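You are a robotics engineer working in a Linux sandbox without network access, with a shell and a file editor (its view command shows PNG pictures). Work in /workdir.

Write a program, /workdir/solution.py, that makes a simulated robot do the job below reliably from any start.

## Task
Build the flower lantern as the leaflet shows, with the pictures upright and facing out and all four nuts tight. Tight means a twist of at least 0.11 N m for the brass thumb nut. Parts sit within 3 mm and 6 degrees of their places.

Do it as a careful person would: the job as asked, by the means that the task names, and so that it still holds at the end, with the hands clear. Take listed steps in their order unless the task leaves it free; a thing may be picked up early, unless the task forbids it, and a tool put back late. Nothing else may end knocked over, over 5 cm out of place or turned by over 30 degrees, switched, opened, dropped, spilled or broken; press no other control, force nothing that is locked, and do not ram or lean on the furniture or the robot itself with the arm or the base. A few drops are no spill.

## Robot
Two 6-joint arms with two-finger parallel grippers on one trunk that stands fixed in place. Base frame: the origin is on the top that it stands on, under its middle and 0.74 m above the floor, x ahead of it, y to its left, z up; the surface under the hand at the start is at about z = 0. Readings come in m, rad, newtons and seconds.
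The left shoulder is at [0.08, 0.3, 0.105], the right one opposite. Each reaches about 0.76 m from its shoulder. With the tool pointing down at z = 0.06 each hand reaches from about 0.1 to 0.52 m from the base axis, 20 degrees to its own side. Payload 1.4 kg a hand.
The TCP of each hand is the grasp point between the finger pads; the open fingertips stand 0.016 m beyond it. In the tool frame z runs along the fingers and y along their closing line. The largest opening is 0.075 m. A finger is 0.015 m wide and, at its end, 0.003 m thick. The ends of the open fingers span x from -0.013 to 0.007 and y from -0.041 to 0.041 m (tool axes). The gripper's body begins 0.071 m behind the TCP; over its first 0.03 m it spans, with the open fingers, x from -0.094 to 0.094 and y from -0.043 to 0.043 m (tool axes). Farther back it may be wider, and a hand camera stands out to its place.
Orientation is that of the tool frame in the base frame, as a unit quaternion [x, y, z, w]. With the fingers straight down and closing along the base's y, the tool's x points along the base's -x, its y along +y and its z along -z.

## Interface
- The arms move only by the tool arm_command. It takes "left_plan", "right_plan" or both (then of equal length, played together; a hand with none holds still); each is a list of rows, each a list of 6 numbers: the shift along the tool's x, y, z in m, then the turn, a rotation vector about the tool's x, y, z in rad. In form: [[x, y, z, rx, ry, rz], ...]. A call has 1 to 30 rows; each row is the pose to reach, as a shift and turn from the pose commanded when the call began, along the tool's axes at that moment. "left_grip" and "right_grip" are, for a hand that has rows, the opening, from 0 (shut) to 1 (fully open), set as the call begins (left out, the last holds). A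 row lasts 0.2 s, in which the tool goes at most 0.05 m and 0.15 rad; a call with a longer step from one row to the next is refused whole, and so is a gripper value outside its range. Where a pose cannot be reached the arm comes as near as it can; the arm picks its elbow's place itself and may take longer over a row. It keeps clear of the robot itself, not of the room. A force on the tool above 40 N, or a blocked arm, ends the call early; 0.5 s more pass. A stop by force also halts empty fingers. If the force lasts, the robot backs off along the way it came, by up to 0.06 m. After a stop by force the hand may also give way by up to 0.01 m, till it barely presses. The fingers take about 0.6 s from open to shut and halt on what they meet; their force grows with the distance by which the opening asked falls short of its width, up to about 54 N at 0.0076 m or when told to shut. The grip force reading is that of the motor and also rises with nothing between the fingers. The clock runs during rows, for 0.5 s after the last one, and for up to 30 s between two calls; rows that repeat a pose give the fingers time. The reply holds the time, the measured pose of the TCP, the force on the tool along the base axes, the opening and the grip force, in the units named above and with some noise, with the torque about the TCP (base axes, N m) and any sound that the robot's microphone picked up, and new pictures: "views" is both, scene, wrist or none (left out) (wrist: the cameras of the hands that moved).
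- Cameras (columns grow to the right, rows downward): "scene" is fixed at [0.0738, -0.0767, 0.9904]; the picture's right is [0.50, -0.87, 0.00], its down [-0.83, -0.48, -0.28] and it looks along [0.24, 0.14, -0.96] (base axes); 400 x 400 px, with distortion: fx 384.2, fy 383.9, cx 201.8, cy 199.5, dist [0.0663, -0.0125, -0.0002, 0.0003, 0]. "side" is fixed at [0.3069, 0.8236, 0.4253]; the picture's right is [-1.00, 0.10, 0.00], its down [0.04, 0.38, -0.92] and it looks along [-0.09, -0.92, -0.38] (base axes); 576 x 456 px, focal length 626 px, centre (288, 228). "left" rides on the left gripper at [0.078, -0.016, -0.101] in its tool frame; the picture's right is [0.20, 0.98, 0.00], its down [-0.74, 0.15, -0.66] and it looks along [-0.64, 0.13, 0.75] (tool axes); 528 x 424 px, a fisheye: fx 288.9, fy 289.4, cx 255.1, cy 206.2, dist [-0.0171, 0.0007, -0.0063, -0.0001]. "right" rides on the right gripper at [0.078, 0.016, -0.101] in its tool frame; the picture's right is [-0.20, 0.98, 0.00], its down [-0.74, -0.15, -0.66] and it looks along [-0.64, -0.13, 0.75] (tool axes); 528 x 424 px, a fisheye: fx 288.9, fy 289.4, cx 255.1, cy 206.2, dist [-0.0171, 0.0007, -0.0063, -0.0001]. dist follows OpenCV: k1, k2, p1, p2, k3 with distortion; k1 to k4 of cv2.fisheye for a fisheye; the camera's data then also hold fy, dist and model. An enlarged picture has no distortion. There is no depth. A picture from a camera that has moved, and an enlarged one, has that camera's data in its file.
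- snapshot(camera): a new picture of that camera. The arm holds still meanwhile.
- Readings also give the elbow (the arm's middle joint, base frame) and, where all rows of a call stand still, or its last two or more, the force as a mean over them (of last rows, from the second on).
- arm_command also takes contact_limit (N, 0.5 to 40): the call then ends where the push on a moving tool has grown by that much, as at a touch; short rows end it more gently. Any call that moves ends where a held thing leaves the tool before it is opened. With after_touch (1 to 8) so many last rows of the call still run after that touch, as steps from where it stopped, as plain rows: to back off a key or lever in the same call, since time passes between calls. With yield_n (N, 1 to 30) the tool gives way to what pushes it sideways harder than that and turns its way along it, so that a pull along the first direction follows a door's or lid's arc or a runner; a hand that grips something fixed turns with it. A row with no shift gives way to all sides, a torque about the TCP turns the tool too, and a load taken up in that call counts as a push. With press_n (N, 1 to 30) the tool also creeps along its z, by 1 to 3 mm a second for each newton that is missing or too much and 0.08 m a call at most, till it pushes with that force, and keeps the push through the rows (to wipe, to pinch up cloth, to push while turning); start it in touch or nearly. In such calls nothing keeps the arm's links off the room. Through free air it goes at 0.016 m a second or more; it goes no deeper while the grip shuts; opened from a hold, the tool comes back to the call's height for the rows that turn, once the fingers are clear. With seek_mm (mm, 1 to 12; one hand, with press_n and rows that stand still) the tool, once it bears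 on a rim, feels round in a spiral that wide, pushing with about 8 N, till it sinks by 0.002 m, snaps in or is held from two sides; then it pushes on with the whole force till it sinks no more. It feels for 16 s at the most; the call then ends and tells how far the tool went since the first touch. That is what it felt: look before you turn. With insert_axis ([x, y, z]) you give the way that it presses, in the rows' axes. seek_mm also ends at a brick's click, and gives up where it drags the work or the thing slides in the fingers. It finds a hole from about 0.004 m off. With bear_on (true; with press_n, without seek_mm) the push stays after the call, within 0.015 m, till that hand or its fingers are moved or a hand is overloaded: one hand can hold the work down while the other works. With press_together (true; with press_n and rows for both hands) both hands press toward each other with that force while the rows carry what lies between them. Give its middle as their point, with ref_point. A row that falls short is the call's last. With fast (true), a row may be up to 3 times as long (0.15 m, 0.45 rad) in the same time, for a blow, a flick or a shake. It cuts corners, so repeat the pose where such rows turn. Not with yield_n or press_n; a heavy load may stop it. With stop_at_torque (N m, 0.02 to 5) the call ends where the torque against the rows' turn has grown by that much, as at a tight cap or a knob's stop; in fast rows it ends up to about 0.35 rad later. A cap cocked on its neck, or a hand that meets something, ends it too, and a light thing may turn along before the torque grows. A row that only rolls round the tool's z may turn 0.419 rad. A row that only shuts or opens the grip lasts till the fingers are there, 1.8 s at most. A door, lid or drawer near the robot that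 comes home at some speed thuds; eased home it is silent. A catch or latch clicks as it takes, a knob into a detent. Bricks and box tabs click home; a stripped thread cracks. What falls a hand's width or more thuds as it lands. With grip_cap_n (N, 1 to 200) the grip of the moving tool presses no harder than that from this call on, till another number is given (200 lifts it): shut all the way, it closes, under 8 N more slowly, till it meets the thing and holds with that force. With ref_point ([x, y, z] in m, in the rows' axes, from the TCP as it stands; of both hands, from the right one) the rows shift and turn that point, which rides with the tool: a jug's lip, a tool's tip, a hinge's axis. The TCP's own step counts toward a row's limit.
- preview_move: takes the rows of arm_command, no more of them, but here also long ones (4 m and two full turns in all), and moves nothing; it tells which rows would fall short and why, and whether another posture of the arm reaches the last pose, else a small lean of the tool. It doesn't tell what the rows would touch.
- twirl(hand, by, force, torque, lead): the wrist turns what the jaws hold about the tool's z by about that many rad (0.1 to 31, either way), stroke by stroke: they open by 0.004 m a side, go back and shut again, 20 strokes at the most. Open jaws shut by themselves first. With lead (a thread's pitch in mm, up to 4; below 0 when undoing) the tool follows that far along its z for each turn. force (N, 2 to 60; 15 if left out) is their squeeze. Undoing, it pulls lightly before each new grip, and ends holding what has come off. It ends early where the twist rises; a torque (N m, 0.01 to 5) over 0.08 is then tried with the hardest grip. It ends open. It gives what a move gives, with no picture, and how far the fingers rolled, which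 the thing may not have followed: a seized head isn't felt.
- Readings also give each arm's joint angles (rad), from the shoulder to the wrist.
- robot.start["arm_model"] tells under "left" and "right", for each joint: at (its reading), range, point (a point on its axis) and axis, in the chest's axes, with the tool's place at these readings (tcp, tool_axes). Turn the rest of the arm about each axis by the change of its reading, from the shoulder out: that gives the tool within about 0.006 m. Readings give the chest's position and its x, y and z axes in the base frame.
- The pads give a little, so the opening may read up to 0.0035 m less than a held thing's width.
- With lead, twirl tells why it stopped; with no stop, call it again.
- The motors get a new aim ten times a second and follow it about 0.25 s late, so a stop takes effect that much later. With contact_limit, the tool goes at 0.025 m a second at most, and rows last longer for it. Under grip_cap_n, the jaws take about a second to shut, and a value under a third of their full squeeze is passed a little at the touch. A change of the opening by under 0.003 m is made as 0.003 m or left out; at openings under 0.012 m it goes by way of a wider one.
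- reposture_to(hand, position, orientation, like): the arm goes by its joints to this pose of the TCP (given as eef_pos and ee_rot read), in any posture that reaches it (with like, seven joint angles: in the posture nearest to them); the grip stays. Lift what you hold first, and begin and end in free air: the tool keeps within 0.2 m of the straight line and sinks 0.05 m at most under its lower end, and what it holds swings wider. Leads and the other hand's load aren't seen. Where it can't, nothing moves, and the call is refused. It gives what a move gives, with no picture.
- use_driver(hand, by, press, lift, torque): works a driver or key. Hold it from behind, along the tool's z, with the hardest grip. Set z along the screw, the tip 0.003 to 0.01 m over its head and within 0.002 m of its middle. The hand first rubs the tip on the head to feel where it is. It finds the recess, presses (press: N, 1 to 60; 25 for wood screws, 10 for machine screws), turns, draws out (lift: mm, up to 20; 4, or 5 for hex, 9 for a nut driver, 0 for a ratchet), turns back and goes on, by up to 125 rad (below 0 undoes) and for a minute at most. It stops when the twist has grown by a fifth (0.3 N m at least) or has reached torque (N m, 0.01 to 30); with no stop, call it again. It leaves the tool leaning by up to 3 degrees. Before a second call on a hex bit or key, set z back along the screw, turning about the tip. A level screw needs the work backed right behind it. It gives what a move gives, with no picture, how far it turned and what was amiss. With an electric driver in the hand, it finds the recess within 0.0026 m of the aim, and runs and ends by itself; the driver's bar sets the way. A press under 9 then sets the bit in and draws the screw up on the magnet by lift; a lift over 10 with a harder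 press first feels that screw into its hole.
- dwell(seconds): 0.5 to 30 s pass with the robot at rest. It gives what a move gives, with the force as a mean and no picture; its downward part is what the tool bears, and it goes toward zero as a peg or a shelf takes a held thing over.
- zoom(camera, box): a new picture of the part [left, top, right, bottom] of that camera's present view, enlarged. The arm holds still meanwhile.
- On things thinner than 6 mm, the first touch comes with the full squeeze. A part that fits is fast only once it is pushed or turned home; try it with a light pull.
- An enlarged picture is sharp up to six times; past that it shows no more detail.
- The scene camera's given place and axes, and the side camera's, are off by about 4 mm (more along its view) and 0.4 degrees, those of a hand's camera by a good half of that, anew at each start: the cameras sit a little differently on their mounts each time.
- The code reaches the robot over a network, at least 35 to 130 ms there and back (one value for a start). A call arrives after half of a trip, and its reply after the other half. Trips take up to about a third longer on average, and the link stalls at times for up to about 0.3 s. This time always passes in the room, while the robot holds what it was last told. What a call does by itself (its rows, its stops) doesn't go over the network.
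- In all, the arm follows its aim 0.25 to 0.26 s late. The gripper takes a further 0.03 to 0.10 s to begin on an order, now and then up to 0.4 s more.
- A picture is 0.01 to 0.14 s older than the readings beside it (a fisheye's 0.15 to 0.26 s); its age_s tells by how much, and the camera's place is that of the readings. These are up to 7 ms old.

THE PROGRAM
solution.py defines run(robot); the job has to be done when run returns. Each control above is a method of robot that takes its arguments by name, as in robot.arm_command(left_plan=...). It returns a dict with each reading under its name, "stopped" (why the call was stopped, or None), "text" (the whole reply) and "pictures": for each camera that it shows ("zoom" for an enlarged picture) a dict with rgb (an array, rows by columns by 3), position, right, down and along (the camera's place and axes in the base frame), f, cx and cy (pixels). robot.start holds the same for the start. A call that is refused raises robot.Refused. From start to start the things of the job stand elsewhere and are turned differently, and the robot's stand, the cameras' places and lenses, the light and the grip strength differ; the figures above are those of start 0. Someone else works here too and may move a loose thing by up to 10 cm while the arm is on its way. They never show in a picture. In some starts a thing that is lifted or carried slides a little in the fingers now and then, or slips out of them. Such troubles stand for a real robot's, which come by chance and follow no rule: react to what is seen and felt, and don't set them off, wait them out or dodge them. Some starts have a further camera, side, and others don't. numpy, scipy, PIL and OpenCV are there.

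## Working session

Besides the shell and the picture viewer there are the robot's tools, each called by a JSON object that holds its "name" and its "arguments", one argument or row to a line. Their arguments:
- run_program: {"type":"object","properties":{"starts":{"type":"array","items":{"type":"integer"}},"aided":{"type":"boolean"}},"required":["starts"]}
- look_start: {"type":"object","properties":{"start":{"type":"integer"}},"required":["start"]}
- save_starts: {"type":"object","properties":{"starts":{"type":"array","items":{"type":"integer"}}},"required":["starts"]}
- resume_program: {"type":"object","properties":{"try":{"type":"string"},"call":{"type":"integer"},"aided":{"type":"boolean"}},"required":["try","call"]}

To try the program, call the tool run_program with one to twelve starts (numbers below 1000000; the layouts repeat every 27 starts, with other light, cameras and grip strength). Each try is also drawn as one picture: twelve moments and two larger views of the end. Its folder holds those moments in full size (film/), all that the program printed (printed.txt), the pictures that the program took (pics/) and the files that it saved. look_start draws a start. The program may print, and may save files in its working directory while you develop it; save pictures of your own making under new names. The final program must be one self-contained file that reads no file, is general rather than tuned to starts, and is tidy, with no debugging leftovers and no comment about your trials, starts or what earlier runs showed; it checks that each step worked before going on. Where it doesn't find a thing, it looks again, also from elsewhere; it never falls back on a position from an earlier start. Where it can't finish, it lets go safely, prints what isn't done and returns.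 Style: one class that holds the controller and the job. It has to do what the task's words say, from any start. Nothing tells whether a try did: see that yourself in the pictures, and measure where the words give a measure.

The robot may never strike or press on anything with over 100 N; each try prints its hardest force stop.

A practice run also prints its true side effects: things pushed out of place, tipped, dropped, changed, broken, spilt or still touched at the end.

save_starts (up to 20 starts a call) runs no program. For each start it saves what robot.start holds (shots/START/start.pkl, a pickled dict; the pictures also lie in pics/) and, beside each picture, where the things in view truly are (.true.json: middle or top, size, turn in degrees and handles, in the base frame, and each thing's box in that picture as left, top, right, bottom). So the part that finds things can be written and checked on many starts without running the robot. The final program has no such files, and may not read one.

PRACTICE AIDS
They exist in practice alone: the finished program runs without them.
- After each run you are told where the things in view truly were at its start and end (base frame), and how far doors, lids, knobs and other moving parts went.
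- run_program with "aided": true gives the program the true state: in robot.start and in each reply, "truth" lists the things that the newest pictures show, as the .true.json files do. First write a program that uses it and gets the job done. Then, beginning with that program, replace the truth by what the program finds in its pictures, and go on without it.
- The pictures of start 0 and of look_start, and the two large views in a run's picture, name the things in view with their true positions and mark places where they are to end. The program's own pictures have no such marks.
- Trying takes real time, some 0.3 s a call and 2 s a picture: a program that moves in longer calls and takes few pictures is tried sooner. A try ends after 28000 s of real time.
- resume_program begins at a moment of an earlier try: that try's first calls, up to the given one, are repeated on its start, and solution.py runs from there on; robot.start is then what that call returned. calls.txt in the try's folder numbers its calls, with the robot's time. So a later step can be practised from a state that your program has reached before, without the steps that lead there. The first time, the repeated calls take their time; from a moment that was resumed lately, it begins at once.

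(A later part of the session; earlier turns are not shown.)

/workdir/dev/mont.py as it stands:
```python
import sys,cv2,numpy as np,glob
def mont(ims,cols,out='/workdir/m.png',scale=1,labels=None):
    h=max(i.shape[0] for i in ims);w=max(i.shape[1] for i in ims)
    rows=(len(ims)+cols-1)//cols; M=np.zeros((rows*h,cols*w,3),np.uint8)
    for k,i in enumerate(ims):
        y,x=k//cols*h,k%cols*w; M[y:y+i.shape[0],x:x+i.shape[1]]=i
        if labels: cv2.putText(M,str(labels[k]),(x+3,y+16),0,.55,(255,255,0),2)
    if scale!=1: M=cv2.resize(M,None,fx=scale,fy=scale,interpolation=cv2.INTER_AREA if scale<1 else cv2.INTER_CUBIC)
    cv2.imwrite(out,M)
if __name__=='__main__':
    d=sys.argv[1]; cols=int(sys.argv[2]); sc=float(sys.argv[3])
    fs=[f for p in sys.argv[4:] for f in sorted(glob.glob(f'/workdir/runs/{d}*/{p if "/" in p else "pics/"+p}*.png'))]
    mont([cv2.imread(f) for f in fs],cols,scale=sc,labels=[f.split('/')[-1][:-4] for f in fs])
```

```bash
cd /workdir/dev; wc -l p*.py x*.py dbg.py truth.py off.py; cat p0_head.py
```

```text
  349 p0_head.py
  219 p1_arm.py
  245 p2_see.py
  118 p3_look.py
   47 p4_plan.py
  100 p5_job.py
   29 pic.py
   37 x1.py
   20 x2.py
   31 x3.py
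   28 x4.py
   80 dbg.py
   24 truth.py
   28 off.py
 1355 total
"""Builds the flower lantern: candle, posts, panels, top frame, nuts, roof.

The arms' readings are degrees off, so each hand camera is located on the grid of the cutting mat, and an
error model of each arm is learnt from that as the job goes on. Parts are located by fitting their edges in
enlarged pictures. All poses are 4 x 4 matrices in the base frame; a part's origin is the middle of its foot.
"""
import functools
import itertools
import time
from types import SimpleNamespace as Record

import cv2
import numpy as np
from scipy import ndimage
from scipy.spatial import ConvexHull
from scipy.spatial.transform import Rotation

MM, DEG = 1e-3, np.pi / 180
X, Y, Z = np.eye(3)
HANDS = {"left": 1.0, "right": -1.0}

# The arm: shoulder, link lengths, joint ranges, and the gripper's offset from its roll axis.
FOOT, SHOULDER = np.array([0.06, 0.3, 0.105]), 0.02
UPPER, FORE, BEND = 0.264, np.hypot(0.245, 0.06), np.arctan2(0.06, 0.245)
WRIST, TOOL = 0.074, np.array([0.044, 0.0, 0.1662])
Q_MIN = np.array([-2.583, -1.5359, 0.0349, -1.5359, 0.0349, -2.0595])
Q_MAX = np.array([3.019, 2.0595, 3.0543, 1.5359, 3.1067, 2.0595])
FULL_OPENING, FINGER_END = 0.075, 0.016
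STICTION, BACKLASH = np.array([4.0, 3.5, 4.0, 5.0, 4.0, 4.0]) * 1e-3, 0.05 * DEG

# An arm's error model, with the expected size of each term: the pose of its foot, each joint's offset, gain,
# backlash and passing play, the sag of the three pitch joints, and the pose of its camera on the mount.
FOOT_ERROR, OFFSET, GAIN, LASH, PLAY, SAG, MOUNT = [slice(a, b) for a, b in itertools.pairwise((0, 6, 12, 18, 24, 30, 33, 39))]
ERROR_SIZES = np.repeat([7 * MM, 0.7 * DEG, 1.8 * DEG, 0.007, 0.08 * DEG, 0.06 * DEG, 0.02, 2.5 * MM, 0.3 * DEG],
                        [3, 3, 6, 6, 6, 6, 3, 3, 3])
Q_USUAL = np.array([0.0, 0.1, 1.5, 1.2, 1.57, 0.0])

# The mat, and the lines of its grid that are printed half a millimetre off the pitch.
MAT_HALF, MAT_TOP, PITCH = np.array([0.14, 0.30]), 0.009, 0.02
LEAFLET_GAP, LEAFLET_LEAN = 0.015, 30 * DEG
ODD_LINES = ([-1, 6], [-14, -13, -1, 1, 3, 8, 13, 14])

# The kit.
BASE, PLATE, POCKET, POCKET_FLOOR, RECESS, RECESS_FLOOR = 0.13, 0.0219, 0.0192, 0.016, 0.0201, 0.0165
SPAN, ROD, THREAD, ROD_TOP = 0.09, 0.00235, 0.118, 0.135
POST, POST_H, GROOVE, CORE, BORE = 0.018, 0.102, 0.0044, 0.01, 0.003
PANEL, PANEL_T, PANEL_H = 0.079, 0.0031, 0.095
FRAME, FRAME_T, WINDOW, HOLE = 0.1201, 0.0079, 0.056, 0.00315
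NUT, NUT_H, NUT_FLAT, NUT_CH, NUT_BORE, COLLAR, COLLAR_H = 0.0091, 0.014, 0.008, 0.0127, 0.0025, 0.005, 0.004
CANDLE, CANDLE_H = 0.0191, 0.0412
ROOF, LIP, LIP_H, EAVES, KNOB, KNOB_FOOT, ROOF_H = 0.0657, 0.054, 0.006, 0.0096, 0.008, 0.029, 0.041


def turn(vector):
    return cv2.Rodrigues(np.array(vector, float))[0]


def pose(position=(0, 0, 0), rotation=None):
    matrix = np.eye(4)
    matrix[:3, 3] = position
    if rotation is not None:
        matrix[:3, :3] = turn(rotation) if np.ndim(rotation) == 1 else rotation
    return matrix


def spin(axis, angles):
    """Turns about the x, y or z axis (0, 1, 2), one for each angle."""
    i, j = (axis + 1) % 3, (axis + 2) % 3
    matrix = np.tile(np.eye(4), (*np.shape(angles), 1, 1))
    matrix[..., i, i] = matrix[..., j, j] = np.cos(angles)
    matrix[..., j, i], matrix[..., i, j] = np.sin(angles), -np.sin(angles)
    return matrix


def leaning(position, heading, lean):
    """The tool with its fingers down, leaning toward a heading; its camera is then behind it."""
    return pose(position) @ spin(2, heading) @ spin(1, np.pi - lean)


def inverse(a):
    return np.linalg.inv(a)


def place(a, points):
    return np.asarray(points, float) @ a[:3, :3].T + a[:3, 3]


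def nudge(a, step):
    """Shifts a pose and turns it about its own origin, both along the base axes."""
    return pose(a[:3, 3] + step[:3], turn(step[3:]) @ a[:3, :3])


def gap(a, b):
    """The step that nudges pose a onto pose b."""
    return np.r_[b[:3, 3] - a[:3, 3], Rotation.from_matrix(b[:3, :3] @ a[:3, :3].T).as_rotvec()]


def line(a, b, shift=0.01, angle=0.1):
    """The poses on the straight way from a to b, a left out, at most a shift and an angle apart."""
    step = gap(a, b)
    count = int(max(np.linalg.norm(step[:3]) / shift, np.linalg.norm(step[3:]) / angle)) + 1
    return np.array([nudge(a, step * (i + 1) / count) for i in range(count)])


def unit(v):
    return v / (np.linalg.norm(v, axis=-1, keepdims=True) + 1e-12)


def wrap(angle, period=2 * np.pi):
    return (angle + period / 2) % period - period / 2


def yaw_of(a):
    return np.arctan2(a[1, 0] - a[0, 1], a[0, 0] + a[1, 1])


def tilt_of(a):
    return np.arccos(np.clip(a[2, 2], -1, 1))


def spread(shift, angle, axes=None):
    """The covariance of a pose from standard deviations along and about the given axes."""
    axes = np.kron(np.eye(2), np.eye(3) if axes is None else axes[:3, :3])
    return axes @ np.diag(np.r_[np.ones(3) * shift, np.ones(3) * angle] ** 2) @ axes.T


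def flat(shift, angle):
    """The covariance of the pose of something that stands level at a known height."""
    return spread([shift, shift, 0.15 * MM], [0.06 * DEG, 0.06 * DEG, angle])


def carried(cov, arm):
    """The covariance of a pose that rides, at the end of a lever arm, on a pose with the given covariance."""
    lever = np.eye(6)
    lever[:3, 3:] = np.cross(arm, np.eye(3))
    return lever @ cov @ lever.T


def square(side, at=(0, 0), other=None):
    return np.array([[1, 1], [-1, 1], [-1, -1], [1, -1]]) * [side / 2, (other or side) / 2] + at


def circle(radius, at=(0, 0), count=24):
    angles = np.arange(count) * 2 * np.pi / count
    return np.c_[np.cos(angles), np.sin(angles)] * radius + at


def prism(polygon, z0, z1):
    return np.array([[*corner, z] for corner in polygon for z in (z0, z1)])


def solid(corners):
    """The planes of the convex hull of some corners."""
    return np.unique(ConvexHull(corners).equations.round(6), axis=0)


def dots(corners, spacing=0.005):
    """Points all over the convex hull of some corners."""
    points = []
    for a, b, c in corners[ConvexHull(corners).simplices]:
        a, b, c = min((a, b, c), (b, c, a), (c, a, b), key=lambda t: np.linalg.norm(t[1] - t[2]))
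        u, v = [np.linspace(0, 1, int(np.linalg.norm(d) / spacing * 2) + 2) for d in (b - a, c - b)]
        points.append((a + u[:, None, None] * (b - a + v[:, None] * (c - b))).reshape(-1, 3))
    points = np.concatenate(points)
    points = points[np.argsort(-np.linalg.norm(points - corners.mean(0), axis=1))]
    return points[np.unique(np.round(points / spacing), axis=0, return_index=True)[1]]


def body(bodies, **more):
    """A rigid body made of convex solids, each given by its corners."""
    return Record(corners=np.concatenate(bodies), solids=[solid(corners) for corners in bodies],
                  dots=np.concatenate([dots(corners) for corners in bodies]), **more)


def edge(a, b, face_a, face_b, rounding=0.0, spacing=0.004):
    """Samples of an edge between two faces: point, tangent, both normals and the rounding radius."""
    a, b = np.array(a, float), np.array(b, float)
    count = int(np.linalg.norm(b - a) / spacing + 0.37) + 1
    return [np.r_[a + (b - a) * (i + 0.5) / count, unit(b - a), face_a, face_b, rounding] for i in range(count)]


def rim(polygon, z, face=Z, wall=True, rounding=0.0, spacing=0.004):
    """The edges round a level face; without a wall, they show only where the face does."""
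    rows = []
    for a, b in zip(polygon, np.roll(polygon, -1, axis=0)):
        side = unit(np.cross([*(b - a), 0], Z))
        rows += edge([*a, z], [*b, z], face, side if wall else face, rounding, spacing)
    return rows


def block(polygon, z0, z1, rounding=0.0, spacing=0.004):
    """All edges of an upright prism."""
    rows = rim(polygon, z1, Z, True, rounding, spacing) + rim(polygon, z0, -Z, True, rounding, spacing)
    for a, b, c in zip(np.roll(polygon, 1, axis=0), polygon, np.roll(polygon, -1, axis=0)):
        sides = unit(np.cross([[*(b - a), 0], [*(c - b), 0]], Z))
        rows += edge([*b, z0], [*b, z1], *sides, rounding, spacing)
    return rows


def barrel(radius, z0, z1, at=(0, 0), spacing=0.004):
    """The two outlines of an upright cylinder: its axis, rounded by its radius."""
    return [row for side in (1, -1) for row in edge([*at, z0], [*at, z1], 0 * Z, side * Z, radius, spacing)]


def kit_shapes():
    """For each kind of part: its edge samples and the convex solids that it fills."""
    rods = square(SPAN)
    base = block(square(BASE), 0, PLATE, 0.4 * MM, 0.008) + rim(circle(RECESS), PLATE, wall=False, spacing=1)
    for at in rods:
        base += rim(square(POCKET, at), PLATE, wall=False, spacing=0.006)
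        base += barrel(ROD, THREAD + MM, ROD_TOP - 2 * MM, at, 0.002) + barrel(ROD, PLATE + 0.01, THREAD, at, 0.012)
        base += rim(circle(ROD - MM, at, 8), ROD_TOP, wall=False)

    post = rim(circle(BORE, count=12), POST_H, wall=False)
    far, near, core = POST / 2, GROOVE / 2, CORE / 2
    for quarter in range(4):
        r = turn(Z * quarter * np.pi / 2)
        u, v = r[:, 0], r[:, 1]
        post += edge(far * (u + v), far * (u + v) + POST_H * Z, u, v, 0.5 * MM, 0.006)
        for side in (v, -v):
            lip, corner = far * u + near * side, far * (u + side)
            post += edge(lip, lip + POST_H * Z, u, u, 0.0, 0.01)
            post += edge(lip, corner, u, -Z, 0.5 * MM, 0.002)
            post += edge(lip + POST_H * Z, corner + POST_H * Z, u, Z, 0.5 * MM, 0.002)
            post += edge(lip + POST_H * Z, core * u + near * side + POST_H * Z, Z, Z, 0.0, 0.003)
        post += edge(core * u - near * v + POST_H * Z, core * u + near * v + POST_H * Z, Z, Z, 0.0, 0.003)

    frame = block(square(FRAME), 0, FRAME_T, 0.4 * MM, 0.006) + rim(square(WINDOW), FRAME_T, wall=False, spacing=0.006)
    for at in rods:
        frame += rim(circle(HOLE, at, 12), FRAME_T, wall=False)
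    arm, width = (FRAME + WINDOW) / 4, (FRAME - WINDOW) / 2
    bars = [square(width, (s * arm, 0), FRAME) for s in (1, -1)] + [square(FRAME, (0, s * arm), width) for s in (1, -1)]

    nut = rim(circle(NUT_FLAT), NUT_H, wall=False) + rim(circle(NUT_BORE, count=16), NUT_H, wall=False)
    nut += rim(circle(NUT), NUT_CH) + rim(circle(NUT), COLLAR_H, -Z) + barrel(NUT, COLLAR_H, NUT_CH, spacing=0.0015)
    nut += rim(circle(NUT_BORE, count=16), 0, -Z, wall=False) + rim(circle(COLLAR), 0, -Z, wall=False)

    candle = rim(circle(CANDLE, count=32), CANDLE_H, rounding=1.5 * MM) + rim(circle(CANDLE, count=32), 0, -Z, rounding=MM)
    candle += barrel(CANDLE, 0.003, CANDLE_H - 0.003, spacing=0.003)

    roof = rim(square(ROOF), EAVES, rounding=0.4 * MM) + rim(square(ROOF), LIP_H, -Z, rounding=0.4 * MM)
    roof += rim(circle(KNOB), ROOF_H, rounding=1.5 * MM) + barrel(KNOB, KNOB_FOOT + MM, ROOF_H - 2 * MM, spacing=0.0015)

    sheet = square(PANEL, other=PANEL_T)
    panel = block(sheet, 0, PANEL_H, 0.2 * MM)
    for end, (z, face) in itertools.product((1, -1), ((0, -Z), (PANEL_H, Z))):
        panel += edge([end * PANEL / 2, -MM, z], [end * PANEL / 2, MM, z], end * X, face, 0.2 * MM, 0.4 * MM)
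    parts = dict(
        base=(base, [prism(square(BASE), 0, PLATE)] + [prism(circle(ROD, at, 6), PLATE, ROD_TOP) for at in rods]),
        post=(post, [prism(square(POST), 0, POST_H)]),
        panel=(panel, [prism(sheet, 0, PANEL_H)]),
        frame=(frame, [prism(bar, 0, FRAME_T) for bar in bars]),
        nut=(nut, [prism(circle(NUT, count=10), COLLAR_H, NUT_H), prism(circle(COLLAR, count=6), 0, COLLAR_H)]),
        candle=(candle, [prism(circle(CANDLE, count=10), 0, CANDLE_H), prism(square(0.008), CANDLE_H, 0.061)]),
        roof=(roof, [np.r_[prism(square(ROOF), LIP_H, EAVES), prism(square(LIP), 0, MM), prism(square(0.02), 0.02, 0.023)],
                     prism(circle(KNOB, count=8), 0.023, ROOF_H)]))
    parts["stand"] = (block(square(0.1, other=0.02), 0, 0.012), [prism(square(0.1, other=0.02), 0, 0.012)])
    parts["peg"] = (barrel(0.002, 0, 0.01), [prism(circle(0.003, count=4), 0, 0.012)])
    rails = [square(0.008, (s * SPAN / 2, 0), 0.14) for s in (1, -1)]
    parts["rails"] = (rim(rails[0], 0.009) + rim(rails[1], 0.009), [prism(rail, 0, 0.0085) for rail in rails])
    return {kind: body(bodies, edges=np.array(rows)) for kind, (rows, bodies) in parts.items()}


@functools.lru_cache(maxsize=None)
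def gripper_shape(side, opening_mm):
    """The hand in its tool frame: the fingers' ends, their roots, rail, motors, camera and strut."""
    def slab(x0, x1, y0, y1, z):
        return [[x, y, z] for x in (x0, x1) for y in (y0, y1)]

    half, eye = opening_mm / 2, -18 * side
    ends = [slab(-5.5, 7, s * half, s * (half + 2.5), 16) + slab(-33, 7, s * half, s * (half + 6.5), -12) for s in (1, -1)]
    roots = [end[4:] + slab(-96, 8, s * (half + 1), s * (half + 24), -50) + slab(-96, 8, s * half, s * (half + 25), -69)
             for s, end in zip((1, -1), ends)]
    rest = [slab(-97, 8, -38, 38, -58) + slab(-97, 8, -43, 43, -72) + slab(-97, 8, -43, 43, -86),
            np.r_[prism(circle(31, (-44, 0), 8), -140, -86), slab(-93, -70, -25, 25, -108)],
            prism(circle(88, (-44, 0), 8), -230, -136),
            slab(70, 104, eye - 15, eye + 15, -112) + slab(86, 90, eye - 15, eye + 15, -129) + slab(84, 94, eye - 15, eye + 15, -95),
            slab(-14, -13, -6, 6, -117) + slab(-14, -13, -6, 6, -127) + slab(75, 76, eye - 5, eye + 5, -108) + slab(75, 76, eye - 5, eye + 5, -118)]
    bodies = [np.array(corners) * MM for corners in ends + roots + rest]
    return Record(corners=np.concatenate(bodies), solids=[solid(corners) for corners in bodies])


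SHAPES = kit_shapes()
MAT_SPOTS = np.array([[x, y, 0] for x in np.arange(-0.13, 0.135, 0.02) for y in np.arange(-0.29, 0.295, 0.02)])
MAT_EDGES = np.array(rim(square(2 * MAT_HALF[0], other=2 * MAT_HALF[1]), 0, spacing=0.008))
POLE = dots(np.r_[prism(circle(0.05, (-0.005, 0), 8), 0, 0.05), prism(circle(0.03, (-0.08, 0), 8), 0.35, 0.4)], 0.015)


def grasp(spot, heading, lean, lowest):
    """The tool's pose that pinches over a spot, with the lowest corner of its fingertips at a given height."""
    tool = leaning([*spot, 0], heading, lean) @ pose([0.001, 0, -0.011])
    return pose(Z * (lowest - place(tool, [[0.007, 0, FINGER_END], [-0.0055, 0, FINGER_END]])[:, 2].min())) @ tool


def centred(in_hand, planned):
    """A thing's pose in the tool frame once the fingers have centred it and squared it up."""
    pivot = pose(Z * 0.005)
    return pivot @ nudge(np.eye(4), gap(np.eye(4), inverse(pivot) @ in_hand @ planned @ pivot) * [1, 0, 1, 0, 1, 0]) @ inverse(planned @ pivot)


def handling(width, force, symmetry, rise, gates, play, spots, headings, leans, best_lean, tips):
    """How a kind of part is held and put in place.

    symmetry: how many turns leave it looking the same; rise: how far the fingers must rise to be clear of it;
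    gates: the heights over its seat at which it enters something; play: how far off it may be there.
    """
    options = list(itertools.product(spots, headings, leans, tips))
    return Record(width=width, force=force, turns=spin(2, np.arange(symmetry) * 2 * np.pi / symmetry),
                  rise=rise, gates=gates, play=play, drop=gates[0] + 0.007,
                  grasps=np.array([grasp(spot, heading * DEG, lean * DEG, tip) for spot, heading, lean, tip in options]),
                  costs=np.array([abs(lean - best_lean) / 20 + 0.3 * (spots.index(spot) > 0) + 0.3 * tips.index(tip)
                                  for spot, _, lean, tip in options]))


COUNTS = dict(base=1, candle=1, post=4, panel=4, frame=1, nut=4, roof=1)
MIDDLE, BAR = [(0, 0)], (FRAME + WINDOW) / 4
HANDLING = dict(
    candle=handling(2 * CANDLE, 20, 24, 0.05, [PLATE - RECESS_FLOOR], MM, MIDDLE, [0], range(0, 50, 5), 15, [0.022, 0.03]),
    post=handling(POST, 30, 4, 0.052, [ROD_TOP - POCKET_FLOOR, PLATE - POCKET_FLOOR], MM, MIDDLE, [0], range(5, 60, 5), 15, [0.06, 0.072]),
    panel=handling(PANEL_T, 40, 1, 0.04, [POCKET_FLOOR + POST_H - PLATE], 0.6 * MM,
                   MIDDLE + [(0.012, 0), (-0.012, 0)], [0, 180], range(-45, 60, 5), 15, [0.072, 0.06]),
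    frame=handling((FRAME - WINDOW) / 2, 50, 4, 0.03, [ROD_TOP - POCKET_FLOOR - POST_H], MM,
                   [(0, BAR)], [0, 180], range(0, 45, 5), 5, [-0.004]),
    nut=handling(2 * NUT, 25, 24, 0.03, [ROD_TOP - POCKET_FLOOR - POST_H - FRAME_T], 0.6 * MM,
                  MIDDLE, [0], range(0, 50, 5), 10, [0.003]),
    roof=handling(2 * KNOB, 40, 4, 0.03, [LIP_H], MM, MIDDLE, range(0, 90, 15), range(0, 45, 5), 10, [0.027]))
ROOM = 0.012


class Trouble(Exception):
    """A step that did not work out."""


class LanternBuilder:
    """The controller of both arms, and the job."""

    def __init__(self, robot):
        self.robot, self.rng = robot, np.random.default_rng(0)
        self.mat, self.things, self.base, self.stopped = None, [], None, None
        self.arms = {}
        for name, side in HANDS.items():
            lens = self.make_view(name, robot.start["pictures"][name])
            self.arms[name] = Record(name=name, side=side, lens=lens, q=None, lash=np.zeros(6), bias=np.zeros(6),
                                     error=np.zeros(len(ERROR_SIZES)), cov=np.diag(ERROR_SIZES ** 2),
                                     anchored=False, looks=0, held=None, in_hand=None, width=FULL_OPENING)
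        self.take_readings(robot.start)
        for arm in self.arms.values():
            arm.command, arm.mount = arm.read, inverse(arm.read) @ arm.lens.read
```

```bash
cd /workdir/dev; cat p1_arm.py
```

```text
    # ------------------------------------------------------------------ kinematics and the arms' errors

    @staticmethod
    def forward(arm, q):
        """The tool's poses for joint angles."""
        q, s = np.moveaxis(q, -1, 0), arm.side
        return (pose(FOOT * [1, s, 1]) @ spin(2, -s * q[0]) @ pose(X * SHOULDER) @ spin(1, q[1]) @ pose(Z * UPPER)
                @ spin(1, q[2] - BEND) @ pose(Z * FORE) @ spin(1, q[3] + BEND) @ pose(Z * WRIST)
                @ spin(0, -s * (q[4] - np.pi / 2)) @ spin(2, -s * q[5]) @ pose(TOOL))

    @staticmethod
    def joints(arm, tools):
        """The joint angles for tool poses; beyond the arm's reach, the elbow's is out of range."""
        s = arm.side
        x, y, z = np.moveaxis(tools[..., :3, 3] - tools[..., :3, :3] @ TOOL - FOOT * [1, s, 1], -1, 0)
        swing = np.arctan2(y, x)
        rest = spin(2, -swing) @ tools
        pitch, sway = np.arctan2(rest[..., 0, 2], rest[..., 2, 2]) % (2 * np.pi), -np.arcsin(np.clip(rest[..., 1, 2], -1, 1))
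        rest = spin(0, -sway) @ spin(1, -pitch) @ rest
        out, up = np.hypot(x, y) - SHOULDER - WRIST * np.sin(pitch), z - WRIST * np.cos(pitch)
        elbow = np.arccos(np.clip((out ** 2 + up ** 2 - UPPER ** 2 - FORE ** 2) / (2 * UPPER * FORE), -1, 1))
        shoulder = np.arctan2(out, up) - np.arctan2(FORE * np.sin(elbow), UPPER + FORE * np.cos(elbow))
        elbow = np.where(elbow < 0.3, -1.0, elbow + BEND)
        return np.stack([-s * swing, shoulder, elbow, pitch - shoulder - elbow, np.pi / 2 - s * sway,
                         -s * np.arctan2(rest[..., 1, 0], rest[..., 0, 0])], -1)

    @staticmethod
    def slack(q):
        return np.minimum(q - Q_MIN, Q_MAX - q).min(-1)

    @staticmethod
    def joint_error(arm, q, error):
        pitches = np.cumsum(q[..., 1:4], -1) - [0, BEND, 0]
        levers = np.cumsum((np.sin(pitches) * [UPPER, FORE, 0.15])[..., ::-1], -1)[..., ::-1]
        total = error[OFFSET] + error[GAIN] * (q - Q_USUAL) + error[LASH] * arm.lash + error[PLAY]
        total[..., 1:4] += error[SAG] * (levers - [0.3, 0.27, 0.03])
        return total

    @staticmethod
    def foot_error(arm, error):
        foot = FOOT * [1, arm.side, 1]
        return pose(foot + error[FOOT_ERROR][:3], error[FOOT_ERROR][3:]) @ pose(-foot)

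    def tool(self, arm, q=None, error=None):
        """Where the tool truly is, now or at other readings."""
        q, error = arm.q if q is None else q, arm.error if error is None else error
        return self.foot_error(arm, error) @ self.forward(arm, q + self.joint_error(arm, q, error))

    def eye(self, arm, error=None):
        """Where a hand's camera truly is."""
        error = arm.error if error is None else error
        return self.tool(arm, error=error) @ arm.mount @ pose(error[MOUNT][:3], error[MOUNT][3:])

    def aim(self, arm, tools):
        """The readings at which the tool truly has these poses."""
        q = self.joints(arm, inverse(self.foot_error(arm, arm.error)) @ tools)
        return q - self.joint_error(arm, q - self.joint_error(arm, q, arm.error), arm.error)

    def eye_slope(self, arm):
        eye = self.eye(arm)
        return np.array([gap(eye, self.eye(arm, arm.error + step)) for step in 1e-5 * np.eye(len(arm.error))]).T / 1e-5

    def eye_cov(self, arm):
        slope = self.eye_slope(arm)
        return slope @ arm.cov @ slope.T

    def learn(self, arm, eye, information):
        """Updates an arm's error model with a measured pose of its camera (an iterated Kalman step)."""
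        before, noise = arm.error, inverse(information + np.eye(6)) + spread(0.05 * MM, 0.02 * DEG)
        for _ in range(2):
            slope = self.eye_slope(arm)
            gain = arm.cov @ slope.T @ inverse(slope @ arm.cov @ slope.T + noise)
            arm.error = before + gain @ (gap(self.eye(arm), eye) + slope @ (arm.error - before))
        cov = arm.cov - gain @ slope @ arm.cov
        arm.cov = (cov + cov.T) / 2

    def set_reading(self, arm, read):
        """Takes a new reading of the tool; the joints' play is forgotten as they move."""
        arm.read, q = read, self.joints(arm, read)
        if arm.q is not None:
            keep = np.ones(len(arm.error))
            keep[PLAY] = np.exp(-np.maximum(abs(q - arm.q) - 0.001, 0) / 0.15 - 0.002)
            arm.error = arm.error * keep
            arm.cov = arm.cov * np.outer(keep, keep) + np.diag((1 - keep ** 2) * ERROR_SIZES ** 2)
            arm.lash = np.clip(arm.lash + (q - arm.q) / np.maximum(-arm.error[LASH], BACKLASH), -1, 1)
        arm.q = q

    # ------------------------------------------------------------------ moving

    def take_readings(self, reply):
        self.stopped = reply.get("stopped")
        for name, arm in self.arms.items():
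            self.set_reading(arm, pose(reply[name + "_eef_pos"], Rotation.from_quat(reply[name + "_ee_rot"]).as_matrix()))
            arm.opening, arm.force, arm.torque = (np.array(reply[f"{name}_{key}"]) for key in ("opening", "contact_force", "torque"))

    def send(self, arm, reads, width=None, **options):
        """Commands a row of poses, given as readings. Returns whether the robot went through with them."""
        if width is not None:
            arm.width = min(width, FULL_OPENING)
            options[arm.name + "_grip"] = arm.width / FULL_OPENING
        for first in range(0, len(reads), 30):
            steps = inverse(arm.command) @ reads[first:first + 30]
            rows = np.c_[steps[:, :3, 3], Rotation.from_matrix(steps[:, :3, :3]).as_rotvec()]
            self.take_readings(self.robot.arm_command(**{arm.name + "_plan": rows.tolist()}, **options))
            if self.stopped:
                arm.command, arm.bias = arm.read, np.zeros(6)
                return False
            arm.command = reads[first:first + 30][-1]
        return True

    def follow(self, arm, corners, stride=0.045, hold=1, **options):
        """Moves along straight lines between joint angles, in rows no longer than a stride."""
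        path, most = [self.joints(arm, arm.command)], 0.4 if options.get("fast") else 0.135
        for corner in corners:
            count = 1
            while True:
                leg = np.linspace(path[-1], corner, count + 1)
                reads = self.forward(arm, leg)
                turns = Rotation.from_matrix(reads[:-1, :3, :3].transpose(0, 2, 1) @ reads[1:, :3, :3]).magnitude()
                longest = max(np.linalg.norm(np.diff(reads[:, :3, 3], axis=0), axis=1).max() / stride, turns.max() / most)
                if longest <= 1:
                    break
                count = max(count + 1, int(count * longest))
            path += list(leg[1:])
        return self.send(arm, self.forward(arm, np.array(path[1:] + path[-1:] * hold)), **options)

    def glide(self, arm, *targets, stride=0.015, lead=1.0, **options):
        """Moves the tool along straight lines, leading each joint by what its backlash and friction hold back."""
        stops = [self.tool(arm), *targets]
        path = self.aim(arm, np.concatenate([line(a, b, stride, 0.11) for a, b in itertools.pairwise(stops)]))
        if self.slack(path).min() < -0.004:
            raise Trouble("a pose is out of reach")
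        way = np.tanh((np.diff(np.r_[[arm.q], path], axis=0) * (len(path) / 0.0015)) ** 3)
        arm.goal = path[-1] + (arm.lash - way[-1]) * arm.error[LASH]
        path += (arm.lash - way) * arm.error[LASH] + lead * STICTION * way + arm.bias
        return self.follow(arm, np.clip(path, Q_MIN, Q_MAX), **options)

    def settle(self, arm, target, within, points=((0, 0, 0),), axes=np.eye(4), tries=10):
        """Repeats a move till some points of the tool frame are where they should be, within a length along each axis."""
        for attempt in range(tries):
            off = (place(self.tool(arm), points) - place(target, points)) @ axes[:3, :3]
            if np.linalg.norm(off / within, axis=1).max() < 1 + attempt / tries:
                return
            self.glide(arm, target, lead=0.6, hold=0)
            arm.bias = np.clip(arm.bias + 0.3 * np.clip(arm.goal - arm.q, -0.005, 0.005), -0.02, 0.02)

    def grip(self, arm, width, force=200, rows=2):
        """Opens or shuts the fingers where they are."""
        self.send(arm, np.array([arm.command] * rows), width, grip_cap_n=force)

    # ------------------------------------------------------------------ keeping clear

    def obstacles(self, skip=()):
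        """Points on everything that stands in the way."""
        clouds = [place(thing.pose, thing.shape.dots) for thing in self.things
                  if thing.state != "held" and not any(thing is other for other in skip)]
        return np.concatenate(clouds + [POLE])

    def clearance(self, parts, cloud, floor=True):
        """The least distance of shapes, each at a row of poses, from a cloud of points, the floor and the leaflet."""
        least = 0.03
        for shape, poses in parts:
            corners = shape.corners @ poses[:, :3, :3].transpose(0, 2, 1) + poses[:, None, :3, 3]
            on_mat = place(inverse(self.mat), corners)
            over = (abs(on_mat[..., :2]) < MAT_HALF + 0.003).all(-1)
            leaflet = (MAT_HALF[0] + LEAFLET_GAP - on_mat[..., 0]) * np.cos(LEAFLET_LEAN) + corners[..., 2] * np.sin(LEAFLET_LEAN)
            least = min(least, leaflet.min(), (corners[..., 2] - over * MAT_TOP).min() + (0.002 if floor else 0.03))
            for at, low, high in zip(poses, corners.min(1) - least, corners.max(1) + least):
                near = cloud[((cloud > low) & (cloud < high)).all(1)]
                if len(near):
                    local = np.c_[(near - at[:3, 3]) @ at[:3, :3], np.ones(len(near))].T
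                    least = min(least, *((planes @ local).max(0).min() for planes in shape.solids))
                if least < 0:
                    return least
        return least

    def hand_clearance(self, arm, tools, cloud, width=None):
        """The clearance of a hand at a row of poses, with what it holds unless another opening is given."""
        parts = [(gripper_shape(arm.side, round((arm.opening if width is None else width) / MM)), tools)]
        if arm.held and width is None:
            parts.append((arm.held.shape, tools @ arm.in_hand))
        return self.clearance(parts, cloud)

    def travel(self, arm, target, width=None):
        """Goes to a pose by the shortest of several ways that keeps clear of everything."""
        start, goal, cloud = arm.q, self.aim(arm, target), self.obstacles()
        if self.slack(goal) < 0:
            raise Trouble("a pose is out of reach")

        def clear(a, b, enough):
            path = np.linspace(a, b, int(np.sum(abs(b - a) * [0.45, 0.45, 0.35, 0.25, 0.2, 0.13]) / 0.012) + 2)
            tools = self.tool(arm, path)
            return self.slack(b) > -0.001 and all(
                self.hand_clearance(arm, tools[k::3], cloud, opening) >= enough
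                for opening in {None, width} for k in range(min(3, len(tools))))

        def raised(q, by):
            at = self.tool(arm, q)
            straight = self.aim(arm, pose(Z * by) @ at)
            return straight if self.slack(straight) > 0.02 else q - np.eye(6)[1] * by / 0.33

        tight = self.hand_clearance(arm, self.tool(arm, np.array([start, goal])), cloud, width)
        ways = [[raised(start, a), raised(goal, b)] for a, b in itertools.product((0, 0.03, 0.06, 0.1, 0.15, 0.2), repeat=2)]
        ways.sort(key=lambda way: sum(np.linalg.norm(b - a) for a, b in itertools.pairwise([start, *way, goal])))
        for way in ways[:12]:
            ways += [[way[0], (way[0] + way[1]) / 2 + self.rng.normal(size=6) * 0.2 - np.eye(6)[1] * 0.3, way[1]] for _ in range(3)]
        for enough in (0.012, 0.004):
            known = {}
            for way in ways:
                stops = [start, *way, goal]
                legs = [(a, b, min(enough, tight - 0.001) if a is start or b is goal else enough)
                        for a, b in itertools.pairwise(stops) if np.any(a != b)]
                if all(known[key] if (key := (*a, *b)) in known else known.setdefault(key, clear(a, b, least))
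                       for a, b, least in legs):
                    if not self.follow(arm, [b + arm.bias for _, b, _ in legs] or [goal], width=width):
                        raise Trouble(f"the {arm.name} hand was stopped on its way")
                    return
        raise Trouble(f"the {arm.name} hand finds no free way")
```

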